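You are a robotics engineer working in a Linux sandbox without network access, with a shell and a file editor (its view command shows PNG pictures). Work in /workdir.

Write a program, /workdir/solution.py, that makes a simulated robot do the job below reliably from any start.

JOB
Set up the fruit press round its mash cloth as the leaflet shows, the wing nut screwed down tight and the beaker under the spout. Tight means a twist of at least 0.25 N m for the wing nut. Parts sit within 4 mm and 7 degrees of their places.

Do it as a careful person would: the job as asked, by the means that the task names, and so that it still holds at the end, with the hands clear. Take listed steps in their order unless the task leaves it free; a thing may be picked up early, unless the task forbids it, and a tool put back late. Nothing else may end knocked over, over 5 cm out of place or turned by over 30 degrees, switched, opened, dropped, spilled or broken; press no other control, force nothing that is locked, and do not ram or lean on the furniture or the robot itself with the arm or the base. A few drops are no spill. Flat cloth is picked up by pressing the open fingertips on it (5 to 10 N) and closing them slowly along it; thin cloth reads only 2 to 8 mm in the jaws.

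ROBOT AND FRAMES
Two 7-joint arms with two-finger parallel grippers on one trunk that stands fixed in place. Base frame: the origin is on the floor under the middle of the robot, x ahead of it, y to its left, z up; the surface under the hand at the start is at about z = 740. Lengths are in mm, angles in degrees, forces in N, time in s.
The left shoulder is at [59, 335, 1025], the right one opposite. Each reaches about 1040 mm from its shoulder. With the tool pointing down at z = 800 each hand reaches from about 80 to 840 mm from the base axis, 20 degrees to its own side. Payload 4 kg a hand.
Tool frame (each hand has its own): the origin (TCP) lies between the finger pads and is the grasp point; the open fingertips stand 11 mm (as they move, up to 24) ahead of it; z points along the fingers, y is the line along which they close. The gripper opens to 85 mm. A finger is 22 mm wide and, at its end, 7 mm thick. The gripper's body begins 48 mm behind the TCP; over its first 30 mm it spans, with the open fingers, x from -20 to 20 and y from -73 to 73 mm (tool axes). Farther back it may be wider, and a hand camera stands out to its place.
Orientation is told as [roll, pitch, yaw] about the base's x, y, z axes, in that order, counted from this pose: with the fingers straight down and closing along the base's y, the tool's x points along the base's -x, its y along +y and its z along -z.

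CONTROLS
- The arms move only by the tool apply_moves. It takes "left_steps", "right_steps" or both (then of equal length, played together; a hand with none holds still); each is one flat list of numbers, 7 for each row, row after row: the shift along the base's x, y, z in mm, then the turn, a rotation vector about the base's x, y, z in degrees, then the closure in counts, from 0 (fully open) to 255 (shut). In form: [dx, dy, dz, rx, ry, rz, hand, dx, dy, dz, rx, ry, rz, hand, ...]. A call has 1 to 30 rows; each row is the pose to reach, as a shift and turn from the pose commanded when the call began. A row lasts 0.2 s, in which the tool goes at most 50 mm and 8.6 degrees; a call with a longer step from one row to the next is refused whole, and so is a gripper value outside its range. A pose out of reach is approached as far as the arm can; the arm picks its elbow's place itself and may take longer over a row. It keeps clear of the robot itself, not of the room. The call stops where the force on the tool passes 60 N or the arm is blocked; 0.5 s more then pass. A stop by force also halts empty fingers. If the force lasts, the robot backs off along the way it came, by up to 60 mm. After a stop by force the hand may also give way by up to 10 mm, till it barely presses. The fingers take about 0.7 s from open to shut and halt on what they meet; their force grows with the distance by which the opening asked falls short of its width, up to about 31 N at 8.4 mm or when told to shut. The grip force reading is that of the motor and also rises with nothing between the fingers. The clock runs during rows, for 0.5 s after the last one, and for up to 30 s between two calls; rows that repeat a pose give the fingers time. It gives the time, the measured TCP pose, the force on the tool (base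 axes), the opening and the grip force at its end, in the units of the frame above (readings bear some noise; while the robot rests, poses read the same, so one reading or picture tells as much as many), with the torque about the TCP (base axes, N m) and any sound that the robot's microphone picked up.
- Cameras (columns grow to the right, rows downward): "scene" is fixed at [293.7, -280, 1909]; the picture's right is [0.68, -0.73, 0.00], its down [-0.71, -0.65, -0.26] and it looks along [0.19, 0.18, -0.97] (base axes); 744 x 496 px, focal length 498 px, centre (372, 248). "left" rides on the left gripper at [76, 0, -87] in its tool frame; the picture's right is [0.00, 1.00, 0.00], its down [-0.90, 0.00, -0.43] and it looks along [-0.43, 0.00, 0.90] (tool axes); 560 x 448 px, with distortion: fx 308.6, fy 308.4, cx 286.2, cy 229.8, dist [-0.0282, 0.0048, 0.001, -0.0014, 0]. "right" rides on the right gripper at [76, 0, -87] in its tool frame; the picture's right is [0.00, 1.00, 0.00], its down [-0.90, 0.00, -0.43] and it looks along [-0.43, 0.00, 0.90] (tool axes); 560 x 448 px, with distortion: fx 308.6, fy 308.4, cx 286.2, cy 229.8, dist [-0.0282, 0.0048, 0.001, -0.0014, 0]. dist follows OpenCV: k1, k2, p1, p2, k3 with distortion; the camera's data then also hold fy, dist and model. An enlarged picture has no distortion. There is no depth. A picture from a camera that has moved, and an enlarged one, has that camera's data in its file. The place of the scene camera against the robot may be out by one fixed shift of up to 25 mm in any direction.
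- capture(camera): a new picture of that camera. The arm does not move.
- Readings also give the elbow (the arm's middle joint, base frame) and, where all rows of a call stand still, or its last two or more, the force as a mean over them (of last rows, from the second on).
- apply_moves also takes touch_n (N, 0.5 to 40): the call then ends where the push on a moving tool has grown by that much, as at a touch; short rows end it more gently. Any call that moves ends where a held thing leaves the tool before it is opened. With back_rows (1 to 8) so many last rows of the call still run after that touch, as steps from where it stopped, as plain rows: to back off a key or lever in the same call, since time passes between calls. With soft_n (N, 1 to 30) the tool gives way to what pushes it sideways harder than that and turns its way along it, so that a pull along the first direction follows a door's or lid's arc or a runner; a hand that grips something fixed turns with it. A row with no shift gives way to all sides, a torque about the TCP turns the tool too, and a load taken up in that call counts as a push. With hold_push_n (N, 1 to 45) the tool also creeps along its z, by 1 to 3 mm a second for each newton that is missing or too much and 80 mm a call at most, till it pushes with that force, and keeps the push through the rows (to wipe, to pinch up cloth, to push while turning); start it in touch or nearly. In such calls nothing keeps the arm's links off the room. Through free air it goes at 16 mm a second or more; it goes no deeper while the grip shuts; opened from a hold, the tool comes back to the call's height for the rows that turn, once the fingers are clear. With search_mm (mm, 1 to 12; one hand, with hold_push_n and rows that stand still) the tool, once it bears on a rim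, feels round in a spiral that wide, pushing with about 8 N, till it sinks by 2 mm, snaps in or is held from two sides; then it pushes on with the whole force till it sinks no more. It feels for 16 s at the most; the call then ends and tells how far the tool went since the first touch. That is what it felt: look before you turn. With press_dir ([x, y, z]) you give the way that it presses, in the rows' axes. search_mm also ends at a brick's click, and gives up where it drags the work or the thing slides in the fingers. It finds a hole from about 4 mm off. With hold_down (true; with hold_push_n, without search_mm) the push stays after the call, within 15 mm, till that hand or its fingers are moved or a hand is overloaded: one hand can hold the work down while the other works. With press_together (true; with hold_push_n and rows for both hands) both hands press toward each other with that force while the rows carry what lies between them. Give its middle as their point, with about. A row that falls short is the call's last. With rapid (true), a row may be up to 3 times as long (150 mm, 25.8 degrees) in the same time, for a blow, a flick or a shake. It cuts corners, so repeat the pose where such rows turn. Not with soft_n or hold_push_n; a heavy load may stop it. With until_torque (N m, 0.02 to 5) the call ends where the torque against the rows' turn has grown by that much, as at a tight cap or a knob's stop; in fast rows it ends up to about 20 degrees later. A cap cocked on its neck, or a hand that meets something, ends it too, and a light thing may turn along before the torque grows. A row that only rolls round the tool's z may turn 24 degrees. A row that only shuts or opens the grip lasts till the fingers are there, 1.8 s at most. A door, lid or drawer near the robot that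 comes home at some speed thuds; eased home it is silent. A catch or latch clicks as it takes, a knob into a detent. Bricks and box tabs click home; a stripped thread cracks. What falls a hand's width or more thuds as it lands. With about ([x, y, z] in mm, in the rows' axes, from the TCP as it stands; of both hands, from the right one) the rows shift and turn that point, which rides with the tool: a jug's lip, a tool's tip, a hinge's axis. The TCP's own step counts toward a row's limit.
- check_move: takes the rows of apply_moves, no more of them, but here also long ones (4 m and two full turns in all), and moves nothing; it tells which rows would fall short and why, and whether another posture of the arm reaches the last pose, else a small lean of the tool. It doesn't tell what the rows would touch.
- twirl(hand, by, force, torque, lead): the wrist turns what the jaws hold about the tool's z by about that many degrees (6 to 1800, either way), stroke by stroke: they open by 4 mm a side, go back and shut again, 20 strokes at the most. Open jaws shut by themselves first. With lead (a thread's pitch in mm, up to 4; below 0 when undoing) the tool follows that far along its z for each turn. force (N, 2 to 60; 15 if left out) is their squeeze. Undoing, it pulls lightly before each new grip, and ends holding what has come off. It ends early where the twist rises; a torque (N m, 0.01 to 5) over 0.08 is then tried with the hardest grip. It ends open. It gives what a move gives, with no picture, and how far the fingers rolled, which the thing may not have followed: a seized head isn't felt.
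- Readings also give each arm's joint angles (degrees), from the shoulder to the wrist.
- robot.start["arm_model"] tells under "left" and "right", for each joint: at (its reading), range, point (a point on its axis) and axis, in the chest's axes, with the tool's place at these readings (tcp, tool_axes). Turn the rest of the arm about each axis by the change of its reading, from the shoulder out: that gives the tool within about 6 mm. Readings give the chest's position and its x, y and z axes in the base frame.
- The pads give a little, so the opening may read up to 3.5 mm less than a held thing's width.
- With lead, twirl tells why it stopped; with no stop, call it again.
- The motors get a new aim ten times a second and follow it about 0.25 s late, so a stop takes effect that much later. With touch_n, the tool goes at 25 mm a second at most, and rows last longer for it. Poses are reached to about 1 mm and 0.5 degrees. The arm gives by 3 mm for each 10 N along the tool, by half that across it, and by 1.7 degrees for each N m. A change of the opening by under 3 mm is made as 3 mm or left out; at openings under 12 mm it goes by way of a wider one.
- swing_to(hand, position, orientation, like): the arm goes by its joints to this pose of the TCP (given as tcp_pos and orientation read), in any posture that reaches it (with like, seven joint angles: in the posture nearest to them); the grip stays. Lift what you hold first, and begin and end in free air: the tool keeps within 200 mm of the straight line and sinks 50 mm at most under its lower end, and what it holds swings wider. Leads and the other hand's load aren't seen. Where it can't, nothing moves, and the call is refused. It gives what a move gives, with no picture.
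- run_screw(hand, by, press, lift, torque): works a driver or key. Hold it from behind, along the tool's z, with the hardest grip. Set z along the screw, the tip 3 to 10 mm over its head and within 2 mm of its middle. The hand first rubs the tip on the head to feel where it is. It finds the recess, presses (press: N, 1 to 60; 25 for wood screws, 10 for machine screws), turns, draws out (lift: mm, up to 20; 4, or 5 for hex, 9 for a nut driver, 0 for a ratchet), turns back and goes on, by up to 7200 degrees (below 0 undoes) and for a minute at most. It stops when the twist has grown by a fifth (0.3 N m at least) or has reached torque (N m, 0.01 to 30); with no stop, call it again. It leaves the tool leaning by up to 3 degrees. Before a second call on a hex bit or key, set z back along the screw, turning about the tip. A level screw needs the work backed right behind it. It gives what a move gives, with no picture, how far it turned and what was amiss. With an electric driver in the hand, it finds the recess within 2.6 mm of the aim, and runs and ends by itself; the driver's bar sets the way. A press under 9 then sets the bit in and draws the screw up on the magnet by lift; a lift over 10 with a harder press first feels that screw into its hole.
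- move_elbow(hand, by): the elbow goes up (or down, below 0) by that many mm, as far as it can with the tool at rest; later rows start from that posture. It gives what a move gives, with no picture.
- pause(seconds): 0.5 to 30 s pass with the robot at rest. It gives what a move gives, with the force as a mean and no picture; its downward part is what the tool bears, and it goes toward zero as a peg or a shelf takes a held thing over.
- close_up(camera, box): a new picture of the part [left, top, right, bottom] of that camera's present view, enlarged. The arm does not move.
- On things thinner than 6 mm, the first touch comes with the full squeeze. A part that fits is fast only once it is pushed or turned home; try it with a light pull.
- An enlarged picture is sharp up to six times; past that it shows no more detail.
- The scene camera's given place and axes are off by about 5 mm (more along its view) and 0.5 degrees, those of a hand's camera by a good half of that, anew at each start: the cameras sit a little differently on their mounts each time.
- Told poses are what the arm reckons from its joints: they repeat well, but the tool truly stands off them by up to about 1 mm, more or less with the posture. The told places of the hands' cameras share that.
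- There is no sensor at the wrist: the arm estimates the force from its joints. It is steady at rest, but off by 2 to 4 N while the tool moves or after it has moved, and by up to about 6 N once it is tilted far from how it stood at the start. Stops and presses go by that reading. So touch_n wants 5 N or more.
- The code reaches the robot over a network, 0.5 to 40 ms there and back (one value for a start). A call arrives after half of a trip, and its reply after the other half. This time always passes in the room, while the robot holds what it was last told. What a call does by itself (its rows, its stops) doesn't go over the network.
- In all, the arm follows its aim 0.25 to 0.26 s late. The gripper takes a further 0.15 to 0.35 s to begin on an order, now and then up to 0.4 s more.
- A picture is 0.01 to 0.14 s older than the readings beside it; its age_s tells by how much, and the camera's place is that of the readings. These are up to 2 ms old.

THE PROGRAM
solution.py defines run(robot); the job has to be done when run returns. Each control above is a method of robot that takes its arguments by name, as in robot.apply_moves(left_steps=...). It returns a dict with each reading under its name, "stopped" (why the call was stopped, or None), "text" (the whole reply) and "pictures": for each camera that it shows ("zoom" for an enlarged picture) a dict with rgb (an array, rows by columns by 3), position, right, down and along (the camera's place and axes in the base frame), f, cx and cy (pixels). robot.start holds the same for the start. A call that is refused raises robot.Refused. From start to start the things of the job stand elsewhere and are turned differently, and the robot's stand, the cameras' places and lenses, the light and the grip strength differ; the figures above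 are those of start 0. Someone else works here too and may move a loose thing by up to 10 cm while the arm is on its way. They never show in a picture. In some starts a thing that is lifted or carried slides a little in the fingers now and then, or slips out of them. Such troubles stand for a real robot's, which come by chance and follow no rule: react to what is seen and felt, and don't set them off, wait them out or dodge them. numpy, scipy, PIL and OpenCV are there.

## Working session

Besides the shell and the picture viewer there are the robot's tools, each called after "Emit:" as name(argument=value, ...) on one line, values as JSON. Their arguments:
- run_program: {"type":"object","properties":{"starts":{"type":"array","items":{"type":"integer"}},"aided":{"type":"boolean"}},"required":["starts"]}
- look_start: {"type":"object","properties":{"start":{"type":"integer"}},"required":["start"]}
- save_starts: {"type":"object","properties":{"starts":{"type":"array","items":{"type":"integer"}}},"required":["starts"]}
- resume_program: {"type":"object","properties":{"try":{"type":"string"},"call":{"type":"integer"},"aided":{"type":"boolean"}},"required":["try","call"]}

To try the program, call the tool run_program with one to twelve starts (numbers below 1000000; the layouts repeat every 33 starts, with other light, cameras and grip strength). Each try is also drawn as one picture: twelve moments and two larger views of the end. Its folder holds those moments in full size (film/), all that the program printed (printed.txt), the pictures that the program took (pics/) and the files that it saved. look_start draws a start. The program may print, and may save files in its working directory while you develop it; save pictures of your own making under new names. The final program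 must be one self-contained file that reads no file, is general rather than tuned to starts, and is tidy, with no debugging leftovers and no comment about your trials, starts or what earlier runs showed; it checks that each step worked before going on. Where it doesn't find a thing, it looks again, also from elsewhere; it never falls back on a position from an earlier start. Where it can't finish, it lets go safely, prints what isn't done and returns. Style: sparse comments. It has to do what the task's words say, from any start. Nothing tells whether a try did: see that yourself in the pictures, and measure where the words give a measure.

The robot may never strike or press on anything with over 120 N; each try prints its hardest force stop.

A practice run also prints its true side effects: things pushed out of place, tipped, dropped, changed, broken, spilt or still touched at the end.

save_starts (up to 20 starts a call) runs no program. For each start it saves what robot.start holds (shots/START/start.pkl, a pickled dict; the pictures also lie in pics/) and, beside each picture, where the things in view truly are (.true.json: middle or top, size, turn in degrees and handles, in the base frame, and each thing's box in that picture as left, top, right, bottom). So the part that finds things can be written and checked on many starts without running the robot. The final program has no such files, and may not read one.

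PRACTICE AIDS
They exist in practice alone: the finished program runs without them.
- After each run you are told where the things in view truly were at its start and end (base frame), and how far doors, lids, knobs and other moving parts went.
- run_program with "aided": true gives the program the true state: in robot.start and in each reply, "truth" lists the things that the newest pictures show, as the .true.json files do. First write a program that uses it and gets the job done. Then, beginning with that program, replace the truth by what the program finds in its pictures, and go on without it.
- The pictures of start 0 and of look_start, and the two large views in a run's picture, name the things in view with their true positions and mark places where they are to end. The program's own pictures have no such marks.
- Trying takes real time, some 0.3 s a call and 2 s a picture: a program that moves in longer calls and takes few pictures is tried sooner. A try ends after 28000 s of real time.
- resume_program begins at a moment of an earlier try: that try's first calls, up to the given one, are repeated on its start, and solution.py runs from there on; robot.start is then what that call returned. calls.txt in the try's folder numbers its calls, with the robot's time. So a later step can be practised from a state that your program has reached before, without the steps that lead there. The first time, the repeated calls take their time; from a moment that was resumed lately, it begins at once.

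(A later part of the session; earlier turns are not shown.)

Emit:
run_program(starts=[2,1,10,11])

```text
start 2: the program ran to its end; ended at 58 s after 31 calls; force stops 0; side effects: none; picture: runs/009_start2/film.png
truly, at the start (base frame, mm): press base middle [516.0, 35.0, 863.0], turned 91.0 degrees; basket half middle [599.0, 227.0, 786.0], turned 94.0 degrees; locking staple middle [603.0, -146.0, 767.0], turned -117.0 degrees; basket half middle [442.0, 443.0, 786.0], turned -15.0 degrees; locking staple middle [574.0, -203.0, 767.0], turned -117.0 degrees; half board middle [408.0, 237.0, 753.0], turned -5.0 degrees; half board middle [607.0, 417.0, 753.0], turned -121.0 degrees; notched block middle [399.0, -132.0, 750.0], turned -153.0 degrees; notched block middle [730.0, -102.0, 750.0], turned -68.0 degrees; notched block middle [535.0, -416.0, 750.0], turned -131.0 degrees; notched block middle [453.0, -191.0, 750.0], turned 11.0 degrees; pressure plate middle [454.0, -289.0, 750.0], turned 59.0 degrees; juice beaker middle [735.0, -333.0, 766.0], turned 54.0 degrees; wing nut middle [611.0, -306.0, 755.0], turned -90.0 degrees; staple block middle [588.0, -175.0, 755.0], turned -117.0 degrees
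truly, at the end (base frame, mm): press base middle [516.0, 35.0, 863.0], turned 91.0 degrees; basket half middle [599.0, 227.0, 786.0], turned 94.0 degrees; locking staple middle [603.0, -146.0, 767.0], turned -117.0 degrees; basket half middle [442.0, 443.0, 786.0], turned -15.0 degrees; locking staple middle [574.0, -203.0, 767.0], turned -117.0 degrees; half board middle [408.0, 237.0, 753.0], turned -5.0 degrees; half board middle [607.0, 417.0, 753.0], turned -121.0 degrees; notched block middle [399.0, -132.0, 750.0], turned -153.0 degrees; notched block middle [730.0, -102.0, 750.0], turned -68.0 degrees; notched block middle [535.0, -416.0, 750.0], turned -131.0 degrees; notched block middle [453.0, -191.0, 750.0], turned 11.0 degrees; pressure plate middle [454.0, -289.0, 750.0], turned 59.0 degrees; juice beaker middle [735.0, -333.0, 766.0], turned 54.0 degrees; wing nut middle [611.0, -306.0, 755.0], turned -90.0 degrees; staple block middle [588.0, -175.0, 755.0], turned -117.0 degrees
76 e0.48 c0.84 n2.4
  leaflet [266. 256.] 9 0.32 e0.09 c0.10 n1.4
  leaflet [ 807. -245.] -4 0.31 e0.69 c0.74 n0.4
  leaflet [ 844. -180.] 126 0.28 e0.10 c0.17 n1.6
  leaflet [ 833. -228.] 176 0.26 e0.18 c-0.04 n1.4
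  leaflet [ 419. -787.] 110 0.23 e0.05 c0.43 n0.2
  leaflet [596. 384.] -142 0.20 e0.10 c0.04 n1.5
  leaflet [ 831. -237.] -174 0.16 e0.18 c0.00 n1.3
  leaflet [353. 413.] -43 0.15 e0.09 c0.03 n0.9
  leaflet [1045.  217.] -179 0.10 e0.49 c0.75 n0.1
  leaflet [ 885. -492.] 54 0.09 e0.20 c0.43 n0.2
  basket half [601. 194.] 94 0.77 e0.67 c0.85 n8.9
  basket half [410. 452.] -16 0.53 e0.61 c0.66 n4.2
  basket half [ 525. -133.] 3 0.35 e0.15 c0.38 n7.8
  basket half [ 646. -218.] -179 0.35 e0.14 c0.09 n8.2
  basket half [630. 445.] -155 0.34 e0.17 c0.37 n4.2
  basket half [485. 253.] 135 0.34 e0.08 c-0.02 n7.3
  staple block [ 589. -174.] 63 0.79 e0.74 c0.87 n10.6
  half board [621. 440.] -121 0.94 e0.73 c0.93 n5.4
  half board [381. 239.] -5 0.94 e0.71 c0.94 n6.3
  half board [621. 440.] -75 0.52 e0.40 c0.62 n5.0
  pressure plate [ 455. -289.] -2 0.99 e0.67 c0.97 n6.9
  notched block [ 731. -101.] 112 0.97 e0.67 c0.91 n10.2
  notched block [ 454. -191.] 11 0.96 e0.70 c0.93 n8.9
  notched block [ 399. -132.] 28 0.96 e0.74 c0.93 n7.3
  notched block [ 535. -416.] 49 0.88 e0.70 c0.89 n5.3
  beaker [ 737. -332.] -10 0.69 e0.75 c0.70 n2.7
  wing nut [ 608. -301.] 96 0.73 e0.38 c0.53 n6.2
  wing nut [200. 374.] 89 0.62 e0.11 c0.36 n3.0
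  wing nut [ 199. -337.] 128 0.60 e0.12 c0.19 n2.9
  wing nut [616. 186.] 21 0.59 e0.08 c-0.06 n8.5
  wing nut [ 612. -305.] 90 0.58 e0.60 c0.61 n6.1
  wing nut [ 623. -180.] 63 0.57 e0.19 c0.45 n3.6
  wing nut [593. 193.] 150 0.57 e0.08 c-0.13 n9.1
  wing nut [188.   3.] 124 0.55 e0.09 c0.24 n1.9
left [-1.3  -0.42 -0.44  0.05 -0.19  0.21] 1.0071
right [-0.47 -2.8  -5.29  0.07  0.13 -0.2 ] 1.0125
press base [488.9  34.6 739.1] 91.5 0.08
leaflet [ 807.4 -245.1  740. ] -3.5 0.58
basket half [600.5 194.1 740.2] 94.1 0.16
basket half [409.9 452.1 740.2] -15.5 0.17
staple block [ 588.8 -174.2  739. ] 62.9 0.38
half board [620.8 440.6 738.8] -121.2 0.13
half board [380.2 239.4 739.7] -4.9 0.4
pressure plate [ 454.5 -289.1  738.9] -10.1 0.33
notched block [ 399.3 -131.7  738.6] 27.7 0.18
notched block [ 453.4 -190.8  738.8] 11.5 0.27
notched block [ 535.6 -416.   738.8] 49.0 0.09
notched block [ 731.  -101.   738.8] 111.9 0.28
beaker [ 736.5 -331.9  740.6] -11.2 0.05
wing nut [ 612.2 -305.4  738.5] 90.3 0.08
real time 87 cpu 28

start 1: the program ran to its end; ended at 54 s after 33 calls; force stops 0; side effects: none; picture: runs/009_start1/film.png
truly, at the start (base frame, mm): press base middle [754.0, -4.0, 863.0], turned 168.0 degrees; basket half middle [670.0, 256.0, 786.0], turned 82.0 degrees; locking staple middle [730.0, -227.0, 767.0], turned -92.0 degrees; basket half middle [652.0, 428.0, 786.0], turned -21.0 degrees; locking staple middle [728.0, -291.0, 767.0], turned -92.0 degrees; half board middle [524.0, 150.0, 753.0], turned -88.0 degrees; half board middle [518.0, 367.0, 753.0], turned 174.0 degrees; notched block middle [525.0, 10.0, 750.0], turned -15.0 degrees; notched block middle [790.0, -280.0, 750.0], turned 109.0 degrees; notched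 block middle [475.0, -203.0, 750.0], turned -76.0 degrees; notched block middle [585.0, -391.0, 750.0], turned -67.0 degrees; pressure plate middle [664.0, -494.0, 750.0], turned 96.0 degrees; juice beaker middle [566.0, -283.0, 766.0], turned 135.0 degrees; wing nut middle [553.0, -146.0, 755.0], turned 127.0 degrees; staple block middle [729.0, -259.0, 755.0], turned -92.0 degrees
truly, at the end (base frame, mm): press base middle [754.0, -4.0, 863.0], turned 168.0 degrees; basket half middle [670.0, 256.0, 786.0], turned 82.0 degrees; locking staple middle [730.0, -227.0, 767.0], turned -92.0 degrees; basket half middle [652.0, 428.0, 786.0], turned -21.0 degrees; locking staple middle [728.0, -291.0, 767.0], turned -92.0 degrees; half board middle [524.0, 150.0, 753.0], turned -88.0 degrees; half board middle [518.0, 367.0, 753.0], turned 174.0 degrees; notched block middle [525.0, 10.0, 750.0], turned -15.0 degrees; notched block middle [790.0, -280.0, 750.0], turned 109.0 degrees; notched block middle [475.0, -203.0, 750.0], turned -76.0 degrees; notched block middle [585.0, -391.0, 750.0], turned -67.0 degrees; pressure plate middle [664.0, -494.0, 750.0], turned 96.0 degrees; juice beaker middle [566.0, -283.0, 766.0], turned 135.0 degrees; wing nut middle [553.0, -146.0, 755.0], turned 127.0 degrees
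 [ 770. -175.] 164 0.24 e0.21 c0.24 n2.7
  basket half [ 771. -279.] -168 0.23 e0.19 c0.25 n6.7
  staple block [ 729. -260.] 88 0.82 e0.75 c0.86 n7.6
  staple block [521. 156.] 1 0.50 e0.29 c0.60 n6.2
  staple block [527. 377.] 88 0.44 e0.29 c0.60 n2.7
  half board [547. 365.] 174 0.98 e0.76 c0.96 n3.0
  half board [524. 177.] -89 0.97 e0.71 c0.96 n6.3
  half board [1088. -232.] -133 0.28 e0.21 c0.08 n3.1
  half board [ 995. -184.] -160 0.27 e0.24 c0.48 n8.0
  half board [1085. -217.] -132 0.27 e0.24 c0.17 n3.4
  half board [1095. -165.] -140 0.22 e0.21 c0.21 n4.0
  half board [1085. -294.] -131 0.21 e0.23 c0.21 n1.2
  half board [ 993. -172.] -163 0.20 e0.23 c0.40 n8.0
  pressure plate [ 665. -495.] -5 0.98 e0.75 c0.97 n2.5
  notched block [ 791. -280.] 109 0.98 e0.68 c0.93 n7.5
  notched block [526.  10.] 165 0.96 e0.69 c0.93 n5.8
  notched block [ 476. -203.] 104 0.96 e0.71 c0.95 n6.5
  notched block [ 585. -392.] 113 0.95 e0.68 c0.94 n4.5
  notched block [ 970. -315.] 147 0.39 e0.30 c0.31 n5.3
  notched block [ 963. -321.] 136 0.36 e0.25 c0.20 n5.5
  notched block [ 956. -324.] 119 0.36 e0.29 c0.30 n5.7
  notched block [1064. -201.] 82 0.31 e0.22 c0.13 n4.7
  notched block [1044. -168.] 78 0.31 e0.20 c0.10 n7.7
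  notched block [1058. -212.] 76 0.29 e0.18 c0.14 n5.1
  notched block [1037. -299.] 76 0.29 e0.22 c0.15 n4.0
  notched block [1069. -229.] 118 0.29 e0.25 c0.20 n3.1
  beaker [ 566. -284.] -8 0.67 e0.75 c0.72 n6.8
  wing nut [ 553. -147.] 127 0.64 e0.53 c0.46 n6.9
  wing nut [189. 423.] 115 0.63 e0.17 c0.48 n1.6
  wing nut [ 190. -343.] 67 0.57 e0.18 c0.31 n1.8
  wing nut [ 748. -168.] 169 0.56 e0.12 c0.02 n6.4
  wing nut [ 774. -279.] 117 0.55 e0.22 c0.45 n2.8
  wing nut [ 757. -274.] 83 0.54 e0.21 c0.31 n2.2
  wing nut [368.  31.] 95 0.53 e0.10 c0.06 n4.6
left [ -1.07  -1.59 -13.12   0.17  -0.14   0.07] 1.0164
right [-0.77  0.19 -2.27  0.    0.24  0.22] 1.0153
press base [748.3 -31.6 741.3] 168.4 0.07
basket half [665.9 222.7 742.1] 81.5 0.16
basket half [623.1 439.4 741.6] -20.8 0.29
staple block [ 729.1 -259.8  741.7] 87.5 0.69
half board [546.8 364.9 739.8] 174.0 0.18
half board [524.4 177.3 740.4] -88.6 0.3
pressure plate [ 664.3 -494.9  740.7] -5.5 0.19
notched block [ 475.5 -203.4  740. ] 103.7 0.28
notched block [ 584.7 -391.8  740.4] 112.5 0.2
notched block [526.2   9.6 740.6] 165.0 0.19
notched block [ 790.4 -280.3  741.7] 109.2 0.2
beaker [ 565.9 -283.4  742.5] -7.3 0.49
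wing nut [ 552.8 -147.   739.9] 127.1 0.02
real time 83 cpu 31

start 10: the program ran to its end; ended at 60 s after 31 calls; force stops 0; side effects: none; picture: runs/009_start10/film.png
truly, at the start (base frame, mm): press base middle [508.0, -38.0, 863.0], turned -90.0 degrees; basket half middle [637.0, 171.0, 786.0], turned 71.0 degrees; locking staple middle [619.0, -222.0, 767.0], turned -84.0 degrees; basket half middle [719.0, 332.0, 786.0], turned -130.0 degrees; locking staple middle [625.0, -286.0, 767.0], turned -84.0 degrees; half board middle [409.0, 186.0, 753.0], turned 155.0 degrees; half board middle [437.0, 399.0, 753.0], turned -100.0 degrees; notched block middle [360.0, -353.0, 750.0], turned -121.0 degrees; notched block middle [434.0, -254.0, 750.0], turned -51.0 degrees; notched block middle [639.0, -433.0, 750.0], turned -153.0 degrees; notched block middle [519.0, -252.0, 750.0], turned -110.0 degrees; pressure plate middle [455.0, -346.0, 750.0], turned 87.0 degrees; juice beaker middle [474.0, -482.0, 766.0], turned 75.0 degrees; wing nut middle [732.0, -257.0, 755.0], turned 14.0 degrees; staple block middle [622.0, -254.0, 755.0], turned -84.0 degrees
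truly, at the end (base frame, mm): press base middle [508.0, -38.0, 863.0], turned -90.0 degrees; basket half middle [637.0, 171.0, 786.0], turned 71.0 degrees; locking staple middle [619.0, -222.0, 767.0], turned -84.0 degrees; basket half middle [719.0, 332.0, 786.0], turned -130.0 degrees; locking staple middle [625.0, -286.0, 767.0], turned -84.0 degrees; half board middle [409.0, 186.0, 753.0], turned 155.0 degrees; half board middle [437.0, 399.0, 753.0], turned -100.0 degrees; notched block middle [360.0, -353.0, 750.0], turned -121.0 degrees; notched block middle [434.0, -254.0, 750.0], turned -51.0 degrees; notched block middle [639.0, -433.0, 750.0], turned -153.0 degrees; notched block middle [519.0, -252.0, 750.0], turned -110.0 degrees; pressure plate middle [455.0, -346.0, 750.0], turned 87.0 degrees; juice beaker middle [474.0, -482.0, 766.0], turned 75.0 degrees; wing nut middle [732.0, -257.0, 755.0], turned 14.0 degrees; staple block middle [622.0, -254.0, 755.0], turned -84.0 degrees
  589.] 180 0.23 e0.28 c0.49 n0.1
  leaflet [526. 264.] -129 0.16 e0.12 c0.06 n2.1
  leaflet [1045.  218.] -180 0.14 e0.46 c0.68 n0.1
  basket half [626. 140.] 71 0.84 e0.69 c0.86 n8.5
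  basket half [740. 357.] -130 0.78 e0.67 c0.76 n2.6
  basket half [476. 151.] -165 0.28 e0.14 c0.29 n4.8
  basket half [ 552. -241.] 33 0.28 e0.16 c0.21 n7.2
  basket half [424. 366.] 52 0.27 e0.13 c0.15 n3.1
  basket half [ 557. -203.] 19 0.26 e0.18 c0.25 n4.9
  basket half [ 564. -209.] 24 0.26 e0.18 c0.30 n5.4
  basket half [ 584. -247.] -11 0.25 e0.17 c0.27 n7.3
  basket half [ 579. -223.] 18 0.22 e0.19 c0.30 n6.8
  basket half [ 566. -285.] -12 0.22 e0.15 c0.11 n6.8
  staple block [ 622. -254.] 96 0.86 e0.81 c0.89 n8.4
  staple block [433. 409.] 169 0.60 e0.34 c0.52 n3.8
  half board [434. 174.] 156 0.95 e0.70 c0.93 n6.2
  half board [441. 426.] -99 0.94 e0.71 c0.90 n4.1
  half board [ 654. -469.] 78 0.21 e0.21 c0.33 n3.5
  half board [372. 166.] 22 0.19 e0.23 c0.50 n5.9
  pressure plate [ 455. -346.] -2 0.97 e0.72 c0.97 n5.5
  notched block [ 519. -252.] 71 0.96 e0.74 c0.94 n9.3
  notched block [ 360. -353.] 60 0.93 e0.77 c0.92 n5.5
  notched block [ 434. -254.] 129 0.91 e0.74 c0.93 n6.7
  notched block [ 639. -433.] 27 0.89 e0.75 c0.91 n4.4
  notched block [ 637. -429.] 33 0.32 e0.46 c0.67 n4.5
  notched block [ 641. -445.] 177 0.21 e0.34 c0.26 n3.8
  beaker [ 474. -482.] -1 0.72 e0.76 c0.74 n5.6
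  wing nut [199. 360.] 90 0.69 e0.13 c0.34 n3.0
  wing nut [ 724. -254.] 15 0.68 e0.30 c0.38 n9.0
  wing nut [ 209. -303.] 112 0.62 e0.21 c0.10 n2.7
  wing nut [ 188. -167.] 124 0.58 e0.11 c0.14 n3.1
  wing nut [604. 164.] 26 0.56 e0.20 c0.30 n5.9
  wing nut [ 584. -179.] 2 0.56 e0.15 c0.12 n7.4
  wing nut [ 190. -345.] 69 0.55 e0.21 c0.29 n1.9
  wing nut [190. 295.] 112 0.54 e0.13 c0.28 n1.9
left [ 0.17 -0.94 -6.78  0.04 -0.14 -0.04] 1.0069
right [ 0.62  2.23 -1.86 -0.15 -0.22 -0.03] 1.0062
press base [535.1 -37.8 739.5] -90.2 0.09
leaflet [ 804.3 -232.6  742.2] -3.9 0.33
basket half [625.8 139.9 740.3] 71.0 0.11
basket half [740.4 357.3 740.7] -130.3 0.26
staple block [ 621.9 -253.8  740.4] 95.6 0.52
half board [433.7 174.2 739.8] 155.8 0.16
half board [441.6 426.2 738.4] -99.5 0.26
pressure plate [ 454.6 -346.2  738.6] -5.2 0.43
notched block [ 359.5 -352.5  739.2] 59.7 0.11
notched block [ 519.  -251.5  739.7] 70.6 0.14
notched block [ 434.  -254.   739.6] 129.1 0.3
notched block [ 638.7 -432.5  738.8] 26.6 0.15
beaker [ 473.8 -481.5  740.6] -0.5 0.2
real time 86 cpu 26

start 11: the program ran to its end; ended at 62 s after 31 calls; force stops 0; side effects: none; picture: runs/009_start11/film.png
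truly, at the start (base frame, mm): press base middle [585.0, 2.0, 863.0], turned 91.0 degrees; basket half middle [921.0, 108.0, 786.0], turned -34.0 degrees; locking staple middle [658.0, -188.0, 767.0], turned -93.0 degrees; basket half middle [791.0, 345.0, 786.0], turned 117.0 degrees; locking staple middle [654.0, -252.0, 767.0], turned -93.0 degrees; half board middle [596.0, 224.0, 753.0], turned -91.0 degrees; half board middle [620.0, 357.0, 753.0], turned -58.0 degrees; notched block middle [642.0, -398.0, 750.0], turned 84.0 degrees; notched block middle [755.0, -281.0, 750.0], turned 178.0 degrees; notched block middle [771.0, -387.0, 750.0], turned -53.0 degrees; notched block middle [703.0, -485.0, 750.0], turned 123.0 degrees; pressure plate middle [543.0, -368.0, 750.0], turned -150.0 degrees; juice beaker middle [804.0, -193.0, 766.0], turned 45.0 degrees; wing nut middle [565.0, -250.0, 755.0], turned 144.0 degrees; staple block middle [656.0, -220.0, 755.0], turned -93.0 degrees
truly, at the end (base frame, mm): press base middle [585.0, 2.0, 863.0], turned 91.0 degrees; basket half middle [921.0, 108.0, 786.0], turned -34.0 degrees; locking staple middle [658.0, -188.0, 767.0], turned -93.0 degrees; basket half middle [791.0, 345.0, 786.0], turned 117.0 degrees; locking staple middle [654.0, -252.0, 767.0], turned -93.0 degrees; half board middle [596.0, 224.0, 753.0], turned -91.0 degrees; half board middle [620.0, 357.0, 753.0], turned -58.0 degrees; notched block middle [642.0, -398.0, 750.0], turned 84.0 degrees; notched block middle [755.0, -281.0, 750.0], turned 178.0 degrees; notched block middle [771.0, -387.0, 750.0], turned -53.0 degrees; notched block middle [703.0, -485.0, 750.0], turned 123.0 degrees; pressure plate middle [543.0, -368.0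, 750.0], turned -150.0 degrees; juice beaker middle [804.0, -193.0, 766.0], turned 45.0 degrees; wing nut middle [565.0, -250.0, 755.0], turned 144.0 degrees; staple block middle [656.0, -220.0, 755.0], turned -93.0 degrees
  basket half [573. 410.] -91 0.51 e0.09 c0.12 n5.9
  basket half [ 583. -208.] 30 0.41 e0.11 c0.27 n7.9
  basket half [583. 294.] -120 0.38 e0.10 c0.10 n7.7
  basket half [572. 155.] 127 0.38 e0.11 c0.32 n8.4
  basket half [614. 293.] -60 0.36 e0.11 c0.06 n7.2
  basket half [590. 260.] -18 0.35 e0.15 c0.18 n7.5
  basket half [592. 260.] -48 0.34 e0.16 c0.35 n8.7
  basket half [600. 386.] -43 0.32 e0.15 c0.37 n4.8
  basket half [ 596. -175.] 12 0.31 e0.17 c0.33 n6.7
  staple block [ 655. -221.] 87 0.88 e0.57 c0.86 n9.3
  half board [596. 249.] -91 0.96 e0.61 c0.93 n10.6
  half board [605. 378.] -58 0.95 e0.64 c0.91 n6.0
  half board [965. 691.] -49 0.49 e0.18 c0.37 n1.7
  pressure plate [ 542. -369.] -6 0.98 e0.56 c0.89 n5.8
  notched block [ 641. -400.] 84 0.95 e0.55 c0.87 n5.8
  notched block [ 770. -388.] 126 0.92 e0.65 c0.93 n2.1
  notched block [ 702. -485.] 123 0.90 e0.64 c0.83 n2.6
  notched block [ 755. -282.] -2 0.89 e0.47 c0.86 n7.5
  notched block [972. 657.] 10 0.66 e0.11 c0.36 n2.0
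  notched block [ 967. -341.] 154 0.59 e0.32 c0.24 n3.2
  notched block [ 949. -340.] 107 0.32 e0.29 c0.21 n4.1
  notched block [ 943. -489.] 113 0.28 e0.35 c0.20 n2.9
  notched block [ 967. -224.] 159 0.27 e0.17 c0.17 n4.7
  notched block [1029. -273.] 97 0.25 e0.19 c0.00 n3.6
  notched block [ 938. -314.] 74 0.22 e0.21 c0.20 n4.3
  notched block [1050. -197.] 42 0.17 e0.20 c-0.06 n3.6
  beaker [ 803. -194.] -8 0.73 e0.62 c0.49 n7.1
  wing nut [ 566. -248.] 140 0.71 e0.31 c0.41 n9.5
  wing nut [187. -46.] 118 0.59 e0.08 c0.14 n3.5
  wing nut [894.  46.] 165 0.58 e0.20 c0.23 n3.0
  wing nut [ 190. -348.] 67 0.56 e0.16 c0.30 n1.8
  wing nut [818. 338.] 156 0.54 e0.21 c0.31 n2.1
  wing nut [ 577. -258.] 119 0.52 e0.20 c0.35 n9.5
  wing nut [210. 175.] 122 0.52 e0.11 c0.17 n1.9
  wing nut [ 326. -150.] 9 0.52 e0.08 c0.01 n6.3
left [-2.56 -1.42 -1.28  0.13  0.09 -0.18] 1.0073
right [-0.77 -1.92 -7.25  0.05 -0.24 -0.04] 1.0135
press base [557.3   0.8 738.9] 90.7 0.03
basket half [893.8 126.2 738.7] -34.4 0.13
basket half [805.4 314.7 739.9] 117.2 0.3
staple block [ 655.5 -221.1  739.5] 86.9 0.83
half board [605.1 379.3 739.2] -57.9 0.31
half board [596.8 250.1 739.7] -91.2 0.19
pressure plate [ 542.5 -368.8  738.3] -4.3 0.15
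notched block [ 771.  -388.2  737.7] 126.4 0.05
notched block [ 702.8 -485.3  738.3] 122.8 0.13
notched block [ 641.9 -398.8  739.8] 83.8 0.15
notched block [ 754.9 -281.8  738.8] -1.5 0.14
beaker [ 803.6 -193.7  740.5] -4.9 0.43
real time 90 cpu 29
```

```bash
cd /workdir; ls; wc -l src/*.py dev/*.py; cat src/10_geom.py src/20_parts.py
```

```text
dev
pics
runs
shots
solution.py
src
start0
  176 src/10_geom.py
  161 src/20_parts.py
  125 src/25_hand.py
  148 src/30_view.py
  210 src/35_fit.py
  238 src/40_plan.py
   29 src/45_places.py
  108 src/50_rig.py
   95 src/60_scene.py
   45 dev/base.py
   77 dev/bundle.py
    9 dev/core.py
   35 dev/e1.py
    3 dev/e2.py
   56 dev/lib0.py
   68 dev/models0.py
   14 dev/mont.py
   19 dev/rec.py
   28 dev/rect.py
   24 dev/rv.py
   25 dev/t_plan.py
   12 dev/truth.py
 1705 total
"""Sets up the fruit press: basket, staples, boards, blocks, plate, wing nut and beaker."""
import functools
import itertools

import cv2
import numpy as np
from scipy.ndimage import map_coordinates
from scipy.spatial import ConvexHull
from scipy.spatial.transform import Rotation

TABLE = 740.0
FAR = 72.0
UP = np.array([0.0, 0.0, 1.0])
DOWNWARD = np.diag([-1.0, 1.0, -1.0])
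np.set_printoptions(suppress=True, linewidth=200, precision=2)  # dev
note = print  # dev


# ---------------------------------------------------------------- poses (4 x 4, mm and degrees)

def unit(v):
    v = np.asarray(v, float)
    return v / np.maximum(np.linalg.norm(v, axis=-1, keepdims=True), 1e-12)


def shift(x=0.0, y=0.0, z=0.0):
    T = np.eye(4)
    T[:3, 3] = x, y, z
    return T


def turn(x=0.0, y=0.0, z=0.0):
    T = np.eye(4)
    T[:3, :3] = Rotation.from_rotvec([x, y, z], degrees=True).as_matrix()
    return T


def inverse(T):
    out = np.eye(4)
    out[:3, :3] = T[:3, :3].T
    out[:3, 3] = -T[:3, :3].T @ T[:3, 3]
    return out


def apply(T, points):
    return np.asarray(points, float) @ T[:3, :3].T + T[:3, 3]


def difference(A, B):
    """Shift and rotation vector, in the base's axes, that take pose A to pose B."""
    return np.r_[B[:3, 3] - A[:3, 3], Rotation.from_matrix(B[:3, :3] @ A[:3, :3].T).as_rotvec(degrees=True)]


def moved(T, step):
    out = turn(*step[3:]) @ T
    out[:3, 3] = T[:3, 3] + step[:3]
    return out


def raised(T, dz):
    return shift(z=dz) @ T


def heading(T):
    return np.degrees(np.arctan2(T[1, 0], T[0, 0]))


def tilt(T):
    return np.degrees(np.arccos(np.clip(T[2, 2], -1, 1)))


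def wrap(angle, period=360.0):
    return (angle + period / 2) % period - period / 2


def arc(radius, start=0.0, end=360.0, count=36, centre=(0.0, 0.0)):
    a = np.radians(np.linspace(start, end, count, endpoint=end - start != 360))
    return np.c_[radius * np.cos(a), radius * np.sin(a)] + centre


def rectangle(x0, x1, y0, y1):
    return np.array([[x0, y0], [x1, y0], [x1, y1], [x0, y1]], float)


# ---------------------------------------------------------------- shapes

class Shape:
    """A rigid thing: samples of its edges, for fitting, and convex solids, for hiding and outlines."""

    def __init__(self, spacing=2.0):
        self.spacing = spacing
        self.rows, self.solids, self.paints = [], [], []

    def edge(self, a, b, n1, n2, soft=False):
        a, b = np.asarray(a, float), np.asarray(b, float)
        length = np.linalg.norm(b - a)
        count = max(1, int(round(length / self.spacing)))
        for s in (np.arange(count) + 0.5) / count:
            self.rows.append(np.r_[a + s * (b - a), unit(b - a), n1, n2, soft, length / count])

    def prism(self, outline, z0, z1, T=np.eye(4), paint=None, edges="tbs"):
        """Outline (anticlockwise; clockwise for a hole) drawn out along z, with top, bottom and side edges."""
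        outline = np.asarray(outline, float)
        low, high = (apply(T, np.c_[outline, np.full(len(outline), z)]) for z in (z0, z1))
        axis = T[:3, 2]
        normals = unit(np.cross(np.roll(low, -1, 0) - low, axis))
        for i in range(len(outline)):
            j = (i + 1) % len(outline)
            if "t" in edges:
                self.edge(high[i], high[j], normals[i], axis)
            if "b" in edges:
                self.edge(low[i], low[j], normals[i], -axis)
            if "s" in edges:
                self.edge(low[j], high[j], normals[i], normals[j], normals[i] @ normals[j] > 0.9)
        if paint:
            self.solid(np.r_[low, high], paint)

    def solid(self, corners, paint):
        self.solids.append(np.asarray(corners, float))
        self.paints.append(paint)

    def finish(self):
        rows = np.array(self.rows).reshape(-1, 14)
        self.points, self.tangents, self.n1, self.n2 = (rows[:, i:i + 3] for i in (0, 3, 6, 9))
        self.soft, self.lengths = rows[:, 12] > 0, rows[:, 13]
        planes = [np.unique(ConvexHull(s).equations.round(5), axis=0) for s in self.solids]
        self.planes = np.concatenate(planes)
        self.firsts = np.cumsum([0] + [len(p) for p in planes[:-1]])
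        self.corners = np.concatenate(self.solids)
        ends = np.cumsum([len(s) for s in self.solids])
        self.parts = [slice(end - len(s), end) for end, s in zip(ends, self.solids)]
        self.low, self.high = self.corners.min(0), self.corners.max(0)
        self.middle = (self.low + self.high) / 2
        self.radius = np.linalg.norm(self.corners - self.middle, axis=1).max()
        return self

    def hides(self, points, eye, margin=0.0):
        """Whether the solids, grown by margin, lie between these points and the eye (own frame)."""
        depth = points @ self.planes[:, :3].T + self.planes[:, 3] - margin
        rate = (eye - points) @ self.planes[:, :3].T
        t = -depth / np.where(np.abs(rate) < 1e-9, 1e-9, rate)
        enter = np.maximum.reduceat(np.where(rate <= -1e-9, t, 0.0), self.firsts, axis=1)
        leave = np.minimum.reduceat(np.where(rate > -1e-9, t, 1.0), self.firsts, axis=1)
        return (np.maximum(enter, 0) < np.minimum(leave, 1)).any(1)

    def field(self):
        """A grid of the distance to the solids, out to FAR, and its spacing."""
        step = max(1.5, self.radius / 65)
        grid = np.full(((self.high - self.low + 2 * FAR) / step).astype(int) + 2, FAR, np.float32)
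        for corners, planes in zip(self.solids, np.split(self.planes.astype(np.float32), self.firsts[1:])):
            first, last = (corners.min(0) - self.low) // step, (corners.max(0) - self.low + 2 * FAR) // step + 1
            box = tuple(slice(int(a), int(b)) for a, b in zip(first, last))
            x, y, z = ((axis * step + low - FAR).astype(np.float32) for axis, low in zip(np.ogrid[box], self.low))
            depth = functools.reduce(np.maximum, ((a * x + b * y) + (c * z + d) for a, b, c, d in planes))
            out = [np.maximum(np.maximum(c.min() - axis, axis - c.max()), 0) for axis, c in zip((x, y, z), corners.T)]
            beyond = np.sqrt(out[0] ** 2 + out[1] ** 2 + out[2] ** 2)
            grid[box] = np.minimum(grid[box], np.where(beyond > 0, np.maximum(depth, beyond), depth))
        return grid, step

    def distance(self, points):
        """A lower bound of the distance from the points (own frame) to the solids."""
        grid, step = self.field
        return map_coordinates(grid, ((points - self.low + FAR) / step).T, order=1, cval=FAR)

    def facing(self, eye):
        """Indices of the edge samples that an eye (own frame) can see."""
        sight = unit(eye - self.points)
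        a, b = (sight * self.n1).sum(1), (sight * self.n2).sum(1)
        show = np.where(self.soft, a * b < 0, np.maximum(a, b) > 0.05)
        show &= np.abs((sight * self.tangents).sum(1)) < 0.97
        index = np.flatnonzero(show)
        lifted = self.points[index] + 0.3 * unit(self.n1[index] + self.n2[index])
        return index[~self.hides(lifted, eye, -0.05)]


# ---------------------------------------------------------------- the parts (z up, origin at the bottom)

ON_EDGE = turn(x=90)
TRAY_FLOOR, CLOTH_TOP, SPINDLE_TOP = 78.0, 150.0, 246.0
LUG_HOLE, LUG_TOP = np.array([10.2, 76.0]), 84.0
NOTCH, BATTEN_TOP = 24.0, 26.0
BEAKER_SPOT = np.array([0.0, -126.5, 12.0])


def base_shape():
    """Origin on the spindle's axis; the spout points along -y."""
    shape = Shape(5.0)
    shape.prism(rectangle(-115, 115, -165, 110), 0, 12, paint="wood", edges="ts")
    for angle in (90, 210, 330):
        shape.prism(rectangle(78, 112, -12, 12), 12, 16, turn(z=angle), "red", edges="")
        shape.prism(rectangle(74, 96, -8, 8), 16, 74, turn(z=angle), "red", edges="")
    shape.prism(arc(94, count=24), 73, TRAY_FLOOR, paint="red", edges="")
    outer, inner = arc(97, -85, 265, 25), arc(92, -85, 265, 25)
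    for k in range(24):
        shape.prism([inner[k], outer[k], outer[k + 1], inner[k + 1]], TRAY_FLOOR, 93, paint="red", edges="")
    shape.prism(np.r_[arc(96.9, -85, 265, 61), arc(91.9, 265, -85, 61)], TRAY_FLOOR, 93, edges="t")
    shape.prism(rectangle(-9.5, 9.5, -112.5, -95), 75, 86, paint="red", edges="ts")
    shape.solid(np.r_[np.c_[arc(53.2, count=20), np.full(20, TRAY_FLOOR)], np.c_[arc(53.2, count=20), np.full(20, 138)],
                      np.c_[arc(47, count=20), np.full(20, CLOTH_TOP)]], "cloth")
    shape.spacing = 2.0
    shape.prism(arc(6.9, count=24), CLOTH_TOP, SPINDLE_TOP - 3, paint="steel", edges="s")
    shape.prism(arc(5.2, count=16), SPINDLE_TOP - 3, SPINDLE_TOP + 0.4, paint="steel", edges="t")
    return shape.finish()


def basket_shape():
    """Origin on the basket's axis; the middle stave stands on +x."""
    shape = Shape(3.0)
    for k in range(-3, 4):
        shape.prism(rectangle(56.3, 63.1, -10.4, 10.4), 0, 92, turn(z=25.2 * k), "wood")
    hoop = arc(63.9, -86, 86, 15)
    for z0, z1 in ((12, 26), (69, 83)):
        for a, b in zip(hoop, hoop[1:]):
            shape.prism([0.98 * a, a, b, 0.98 * b], z0, z1, paint="steel", edges="")
            for z, way in ((z0, -UP), (z1, UP)):
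                shape.edge(np.r_[a, z], np.r_[b, z], np.r_[unit(a + b), 0], way)
    shape.spacing = 1.5
    for k in (1, -1):
        shape.prism(rectangle(2.3, 18.4, *sorted((63 * k, 84 * k))), 73.2, LUG_TOP, paint="steel")
        shape.prism(arc(2.8, count=12, centre=LUG_HOLE * [1, k])[::-1], 73.2, LUG_TOP, edges="t")
    return shape.finish()


def add_bar(shape, z0, z1, notched_below, T):
    top = [(40, z1), (33.5, z1), (32, z1 - 3), (16, z1 - 3), (14.5, z1)]
    top += [(-x, z) for x, z in top[::-1]]
    bottom = [(-x, z0 + z1 - z) for x, z in top] if notched_below else [(-40, z0), (40, z0)]
    shape.prism(bottom + top, -7, 7, T @ ON_EDGE)
    shape.prism(rectangle(-40, 40, z0 + 3 * notched_below, z1 - 3), -7, 7, T @ ON_EDGE, "wood", edges="")
    for x0, x1 in ((-40, -33.5), (-14.5, 14.5), (33.5, 40)):
        shape.prism(rectangle(x0, x1, z0, z1), -7, 7, T @ ON_EDGE, "wood", edges="")


def board_shape():
    """Origin at the middle of the full disc; the round side is +x."""
    shape = Shape(2.0)
    rim = arc(55, -89.5, 89.5, 25)
    shape.prism(np.r_[rim, [(0.4, 8), (7.8, 8), (7.8, -8), (0.4, -8)]], 0, 11.8)
    shape.prism(arc(55, -81.8, 81.8, 15), 0, 11.8, paint="wood", edges="")
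    for k in (1, -1):
        shape.prism(rectangle(0.4, 8, *sorted((8 * k, 54.5 * k))), 0, 11.8, paint="wood", edges="")
    add_bar(shape, 11.8, BATTEN_TOP, False, shift(NOTCH) @ turn(z=90))
    return shape.finish()


def block_shape():
    shape = Shape(1.5)
    add_bar(shape, 0, 20, True, np.eye(4))
    return shape.finish()


def plate_shape():
    shape = Shape()
    shape.prism(arc(37, count=48), 0, 8, paint="red")
    shape.prism(arc(15, count=32), 8, 20, paint="red")
    shape.prism(arc(7.8, count=24)[::-1], 0, 20, edges="t")
    return shape.finish()


def nut_shape():
    shape = Shape(1.2)
    shape.prism(arc(13.8, count=32), 0, 18, paint="dark")
    shape.prism(arc(8.4, count=24)[::-1], 0, 18, edges="t")
    for angle in (0, 180):
        wing = [(12.5, 3.8), (35.4, 9.4), (39.5, 25.7), (31, 29.5), (12.5, 16)]
        shape.prism(wing, -3.85, 3.85, turn(z=angle) @ ON_EDGE, "dark")
    return shape.finish()


def staple_shape():
    """Origin under the middle of the head."""
    shape = Shape(0.8)
    shape.prism(rectangle(-15, 15, -3, 3), 0, 16, paint="green")
    for x in (-10, 10):
        shape.prism(arc(2.0, count=16, centre=(x, 0)), -22, 0, paint="steel", edges="s")
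    return shape.finish()


def box_shape(outline, height, spacing=100.0):
    shape = Shape(spacing)
    shape.prism(outline, 0, height, paint="wood")
    return shape.finish()


def beaker_shape():
    shape = Shape()
    shape.prism(arc(24.6, count=36), 0, 49, paint="white", edges="bs")
    outer, inner = arc(25, count=18), arc(21.5, count=18)
    for k in range(18):
        shape.prism([inner[k - 1], outer[k - 1], outer[k], inner[k]], 49, 52, paint="blue", edges="")
    shape.prism(arc(25), 49, 52, edges="tb")
    shape.prism(arc(21.5)[::-1], 49, 52, edges="t")
    return shape.finish()


def leaflet_shape():
    """Origin at the middle of the sheet's lower edge; it leans back along +x."""
    shape = Shape(8.0)
    shape.prism(rectangle(0, 3, -212, 212), 0, 299, turn(y=30), "paper")
    return shape.finish()


class Kind:
    """A sort of thing: its shape, telling colours, the turn after which it looks the same, and its count."""

    def __init__(self, name, shape, paints, period, count, least_area, least_score=0.3):
        self.name, self.shape, self.paints = name, shape, paints
        self.period, self.count, self.least_area, self.least_score = period, count, least_area, least_score
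        self.upright = shift(z=-shape.low[2])


BASE = Kind("press base", base_shape(), ["red", "wood"], 360, 1, 6000)
LEAFLET = Kind("leaflet", leaflet_shape(), ["paper"], 360, 1, 15000, 0.12)
BASKET = Kind("basket half", basket_shape(), ["wood"], 360, 2, 1200)
HOLDER = Kind("staple block", box_shape(rectangle(-58, 58, -20, 20), 30, 2.5), ["wood"], 180, 1, 2000)
BOARD = Kind("half board", board_shape(), ["wood"], 360, 2, 2000)
BLOCK = Kind("notched block", block_shape(), ["wood"], 180, 4, 500)
PLATE = Kind("pressure plate", plate_shape(), ["red"], 15, 1, 1500)
BEAKER = Kind("beaker", beaker_shape(), ["blue"], 15, 1, 60)
NUT = Kind("wing nut", nut_shape(), ["dark"], 180, 1, 300, 0.17)
STAPLE = Kind("staple", staple_shape(), ["green"], 180, 2, 60)
UNSEEN = Kind("whatever stands on the table", box_shape(rectangle(380, 1200, -800, 800), 265), [], 360, 0, 0)


class Thing:
    def __init__(self, kind, pose):
        self.kind, self.shape, self.pose = kind, kind.shape, pose
        self.place = None


def likenesses(kind):
    """The turns of a part after which it looks the same."""
    turns = [turn(z=yaw) for yaw in range(0, 360, kind.period)]
    return turns + [T @ shift(z=20) @ turn(x=180) for T in turns] if kind is BLOCK else turns
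```

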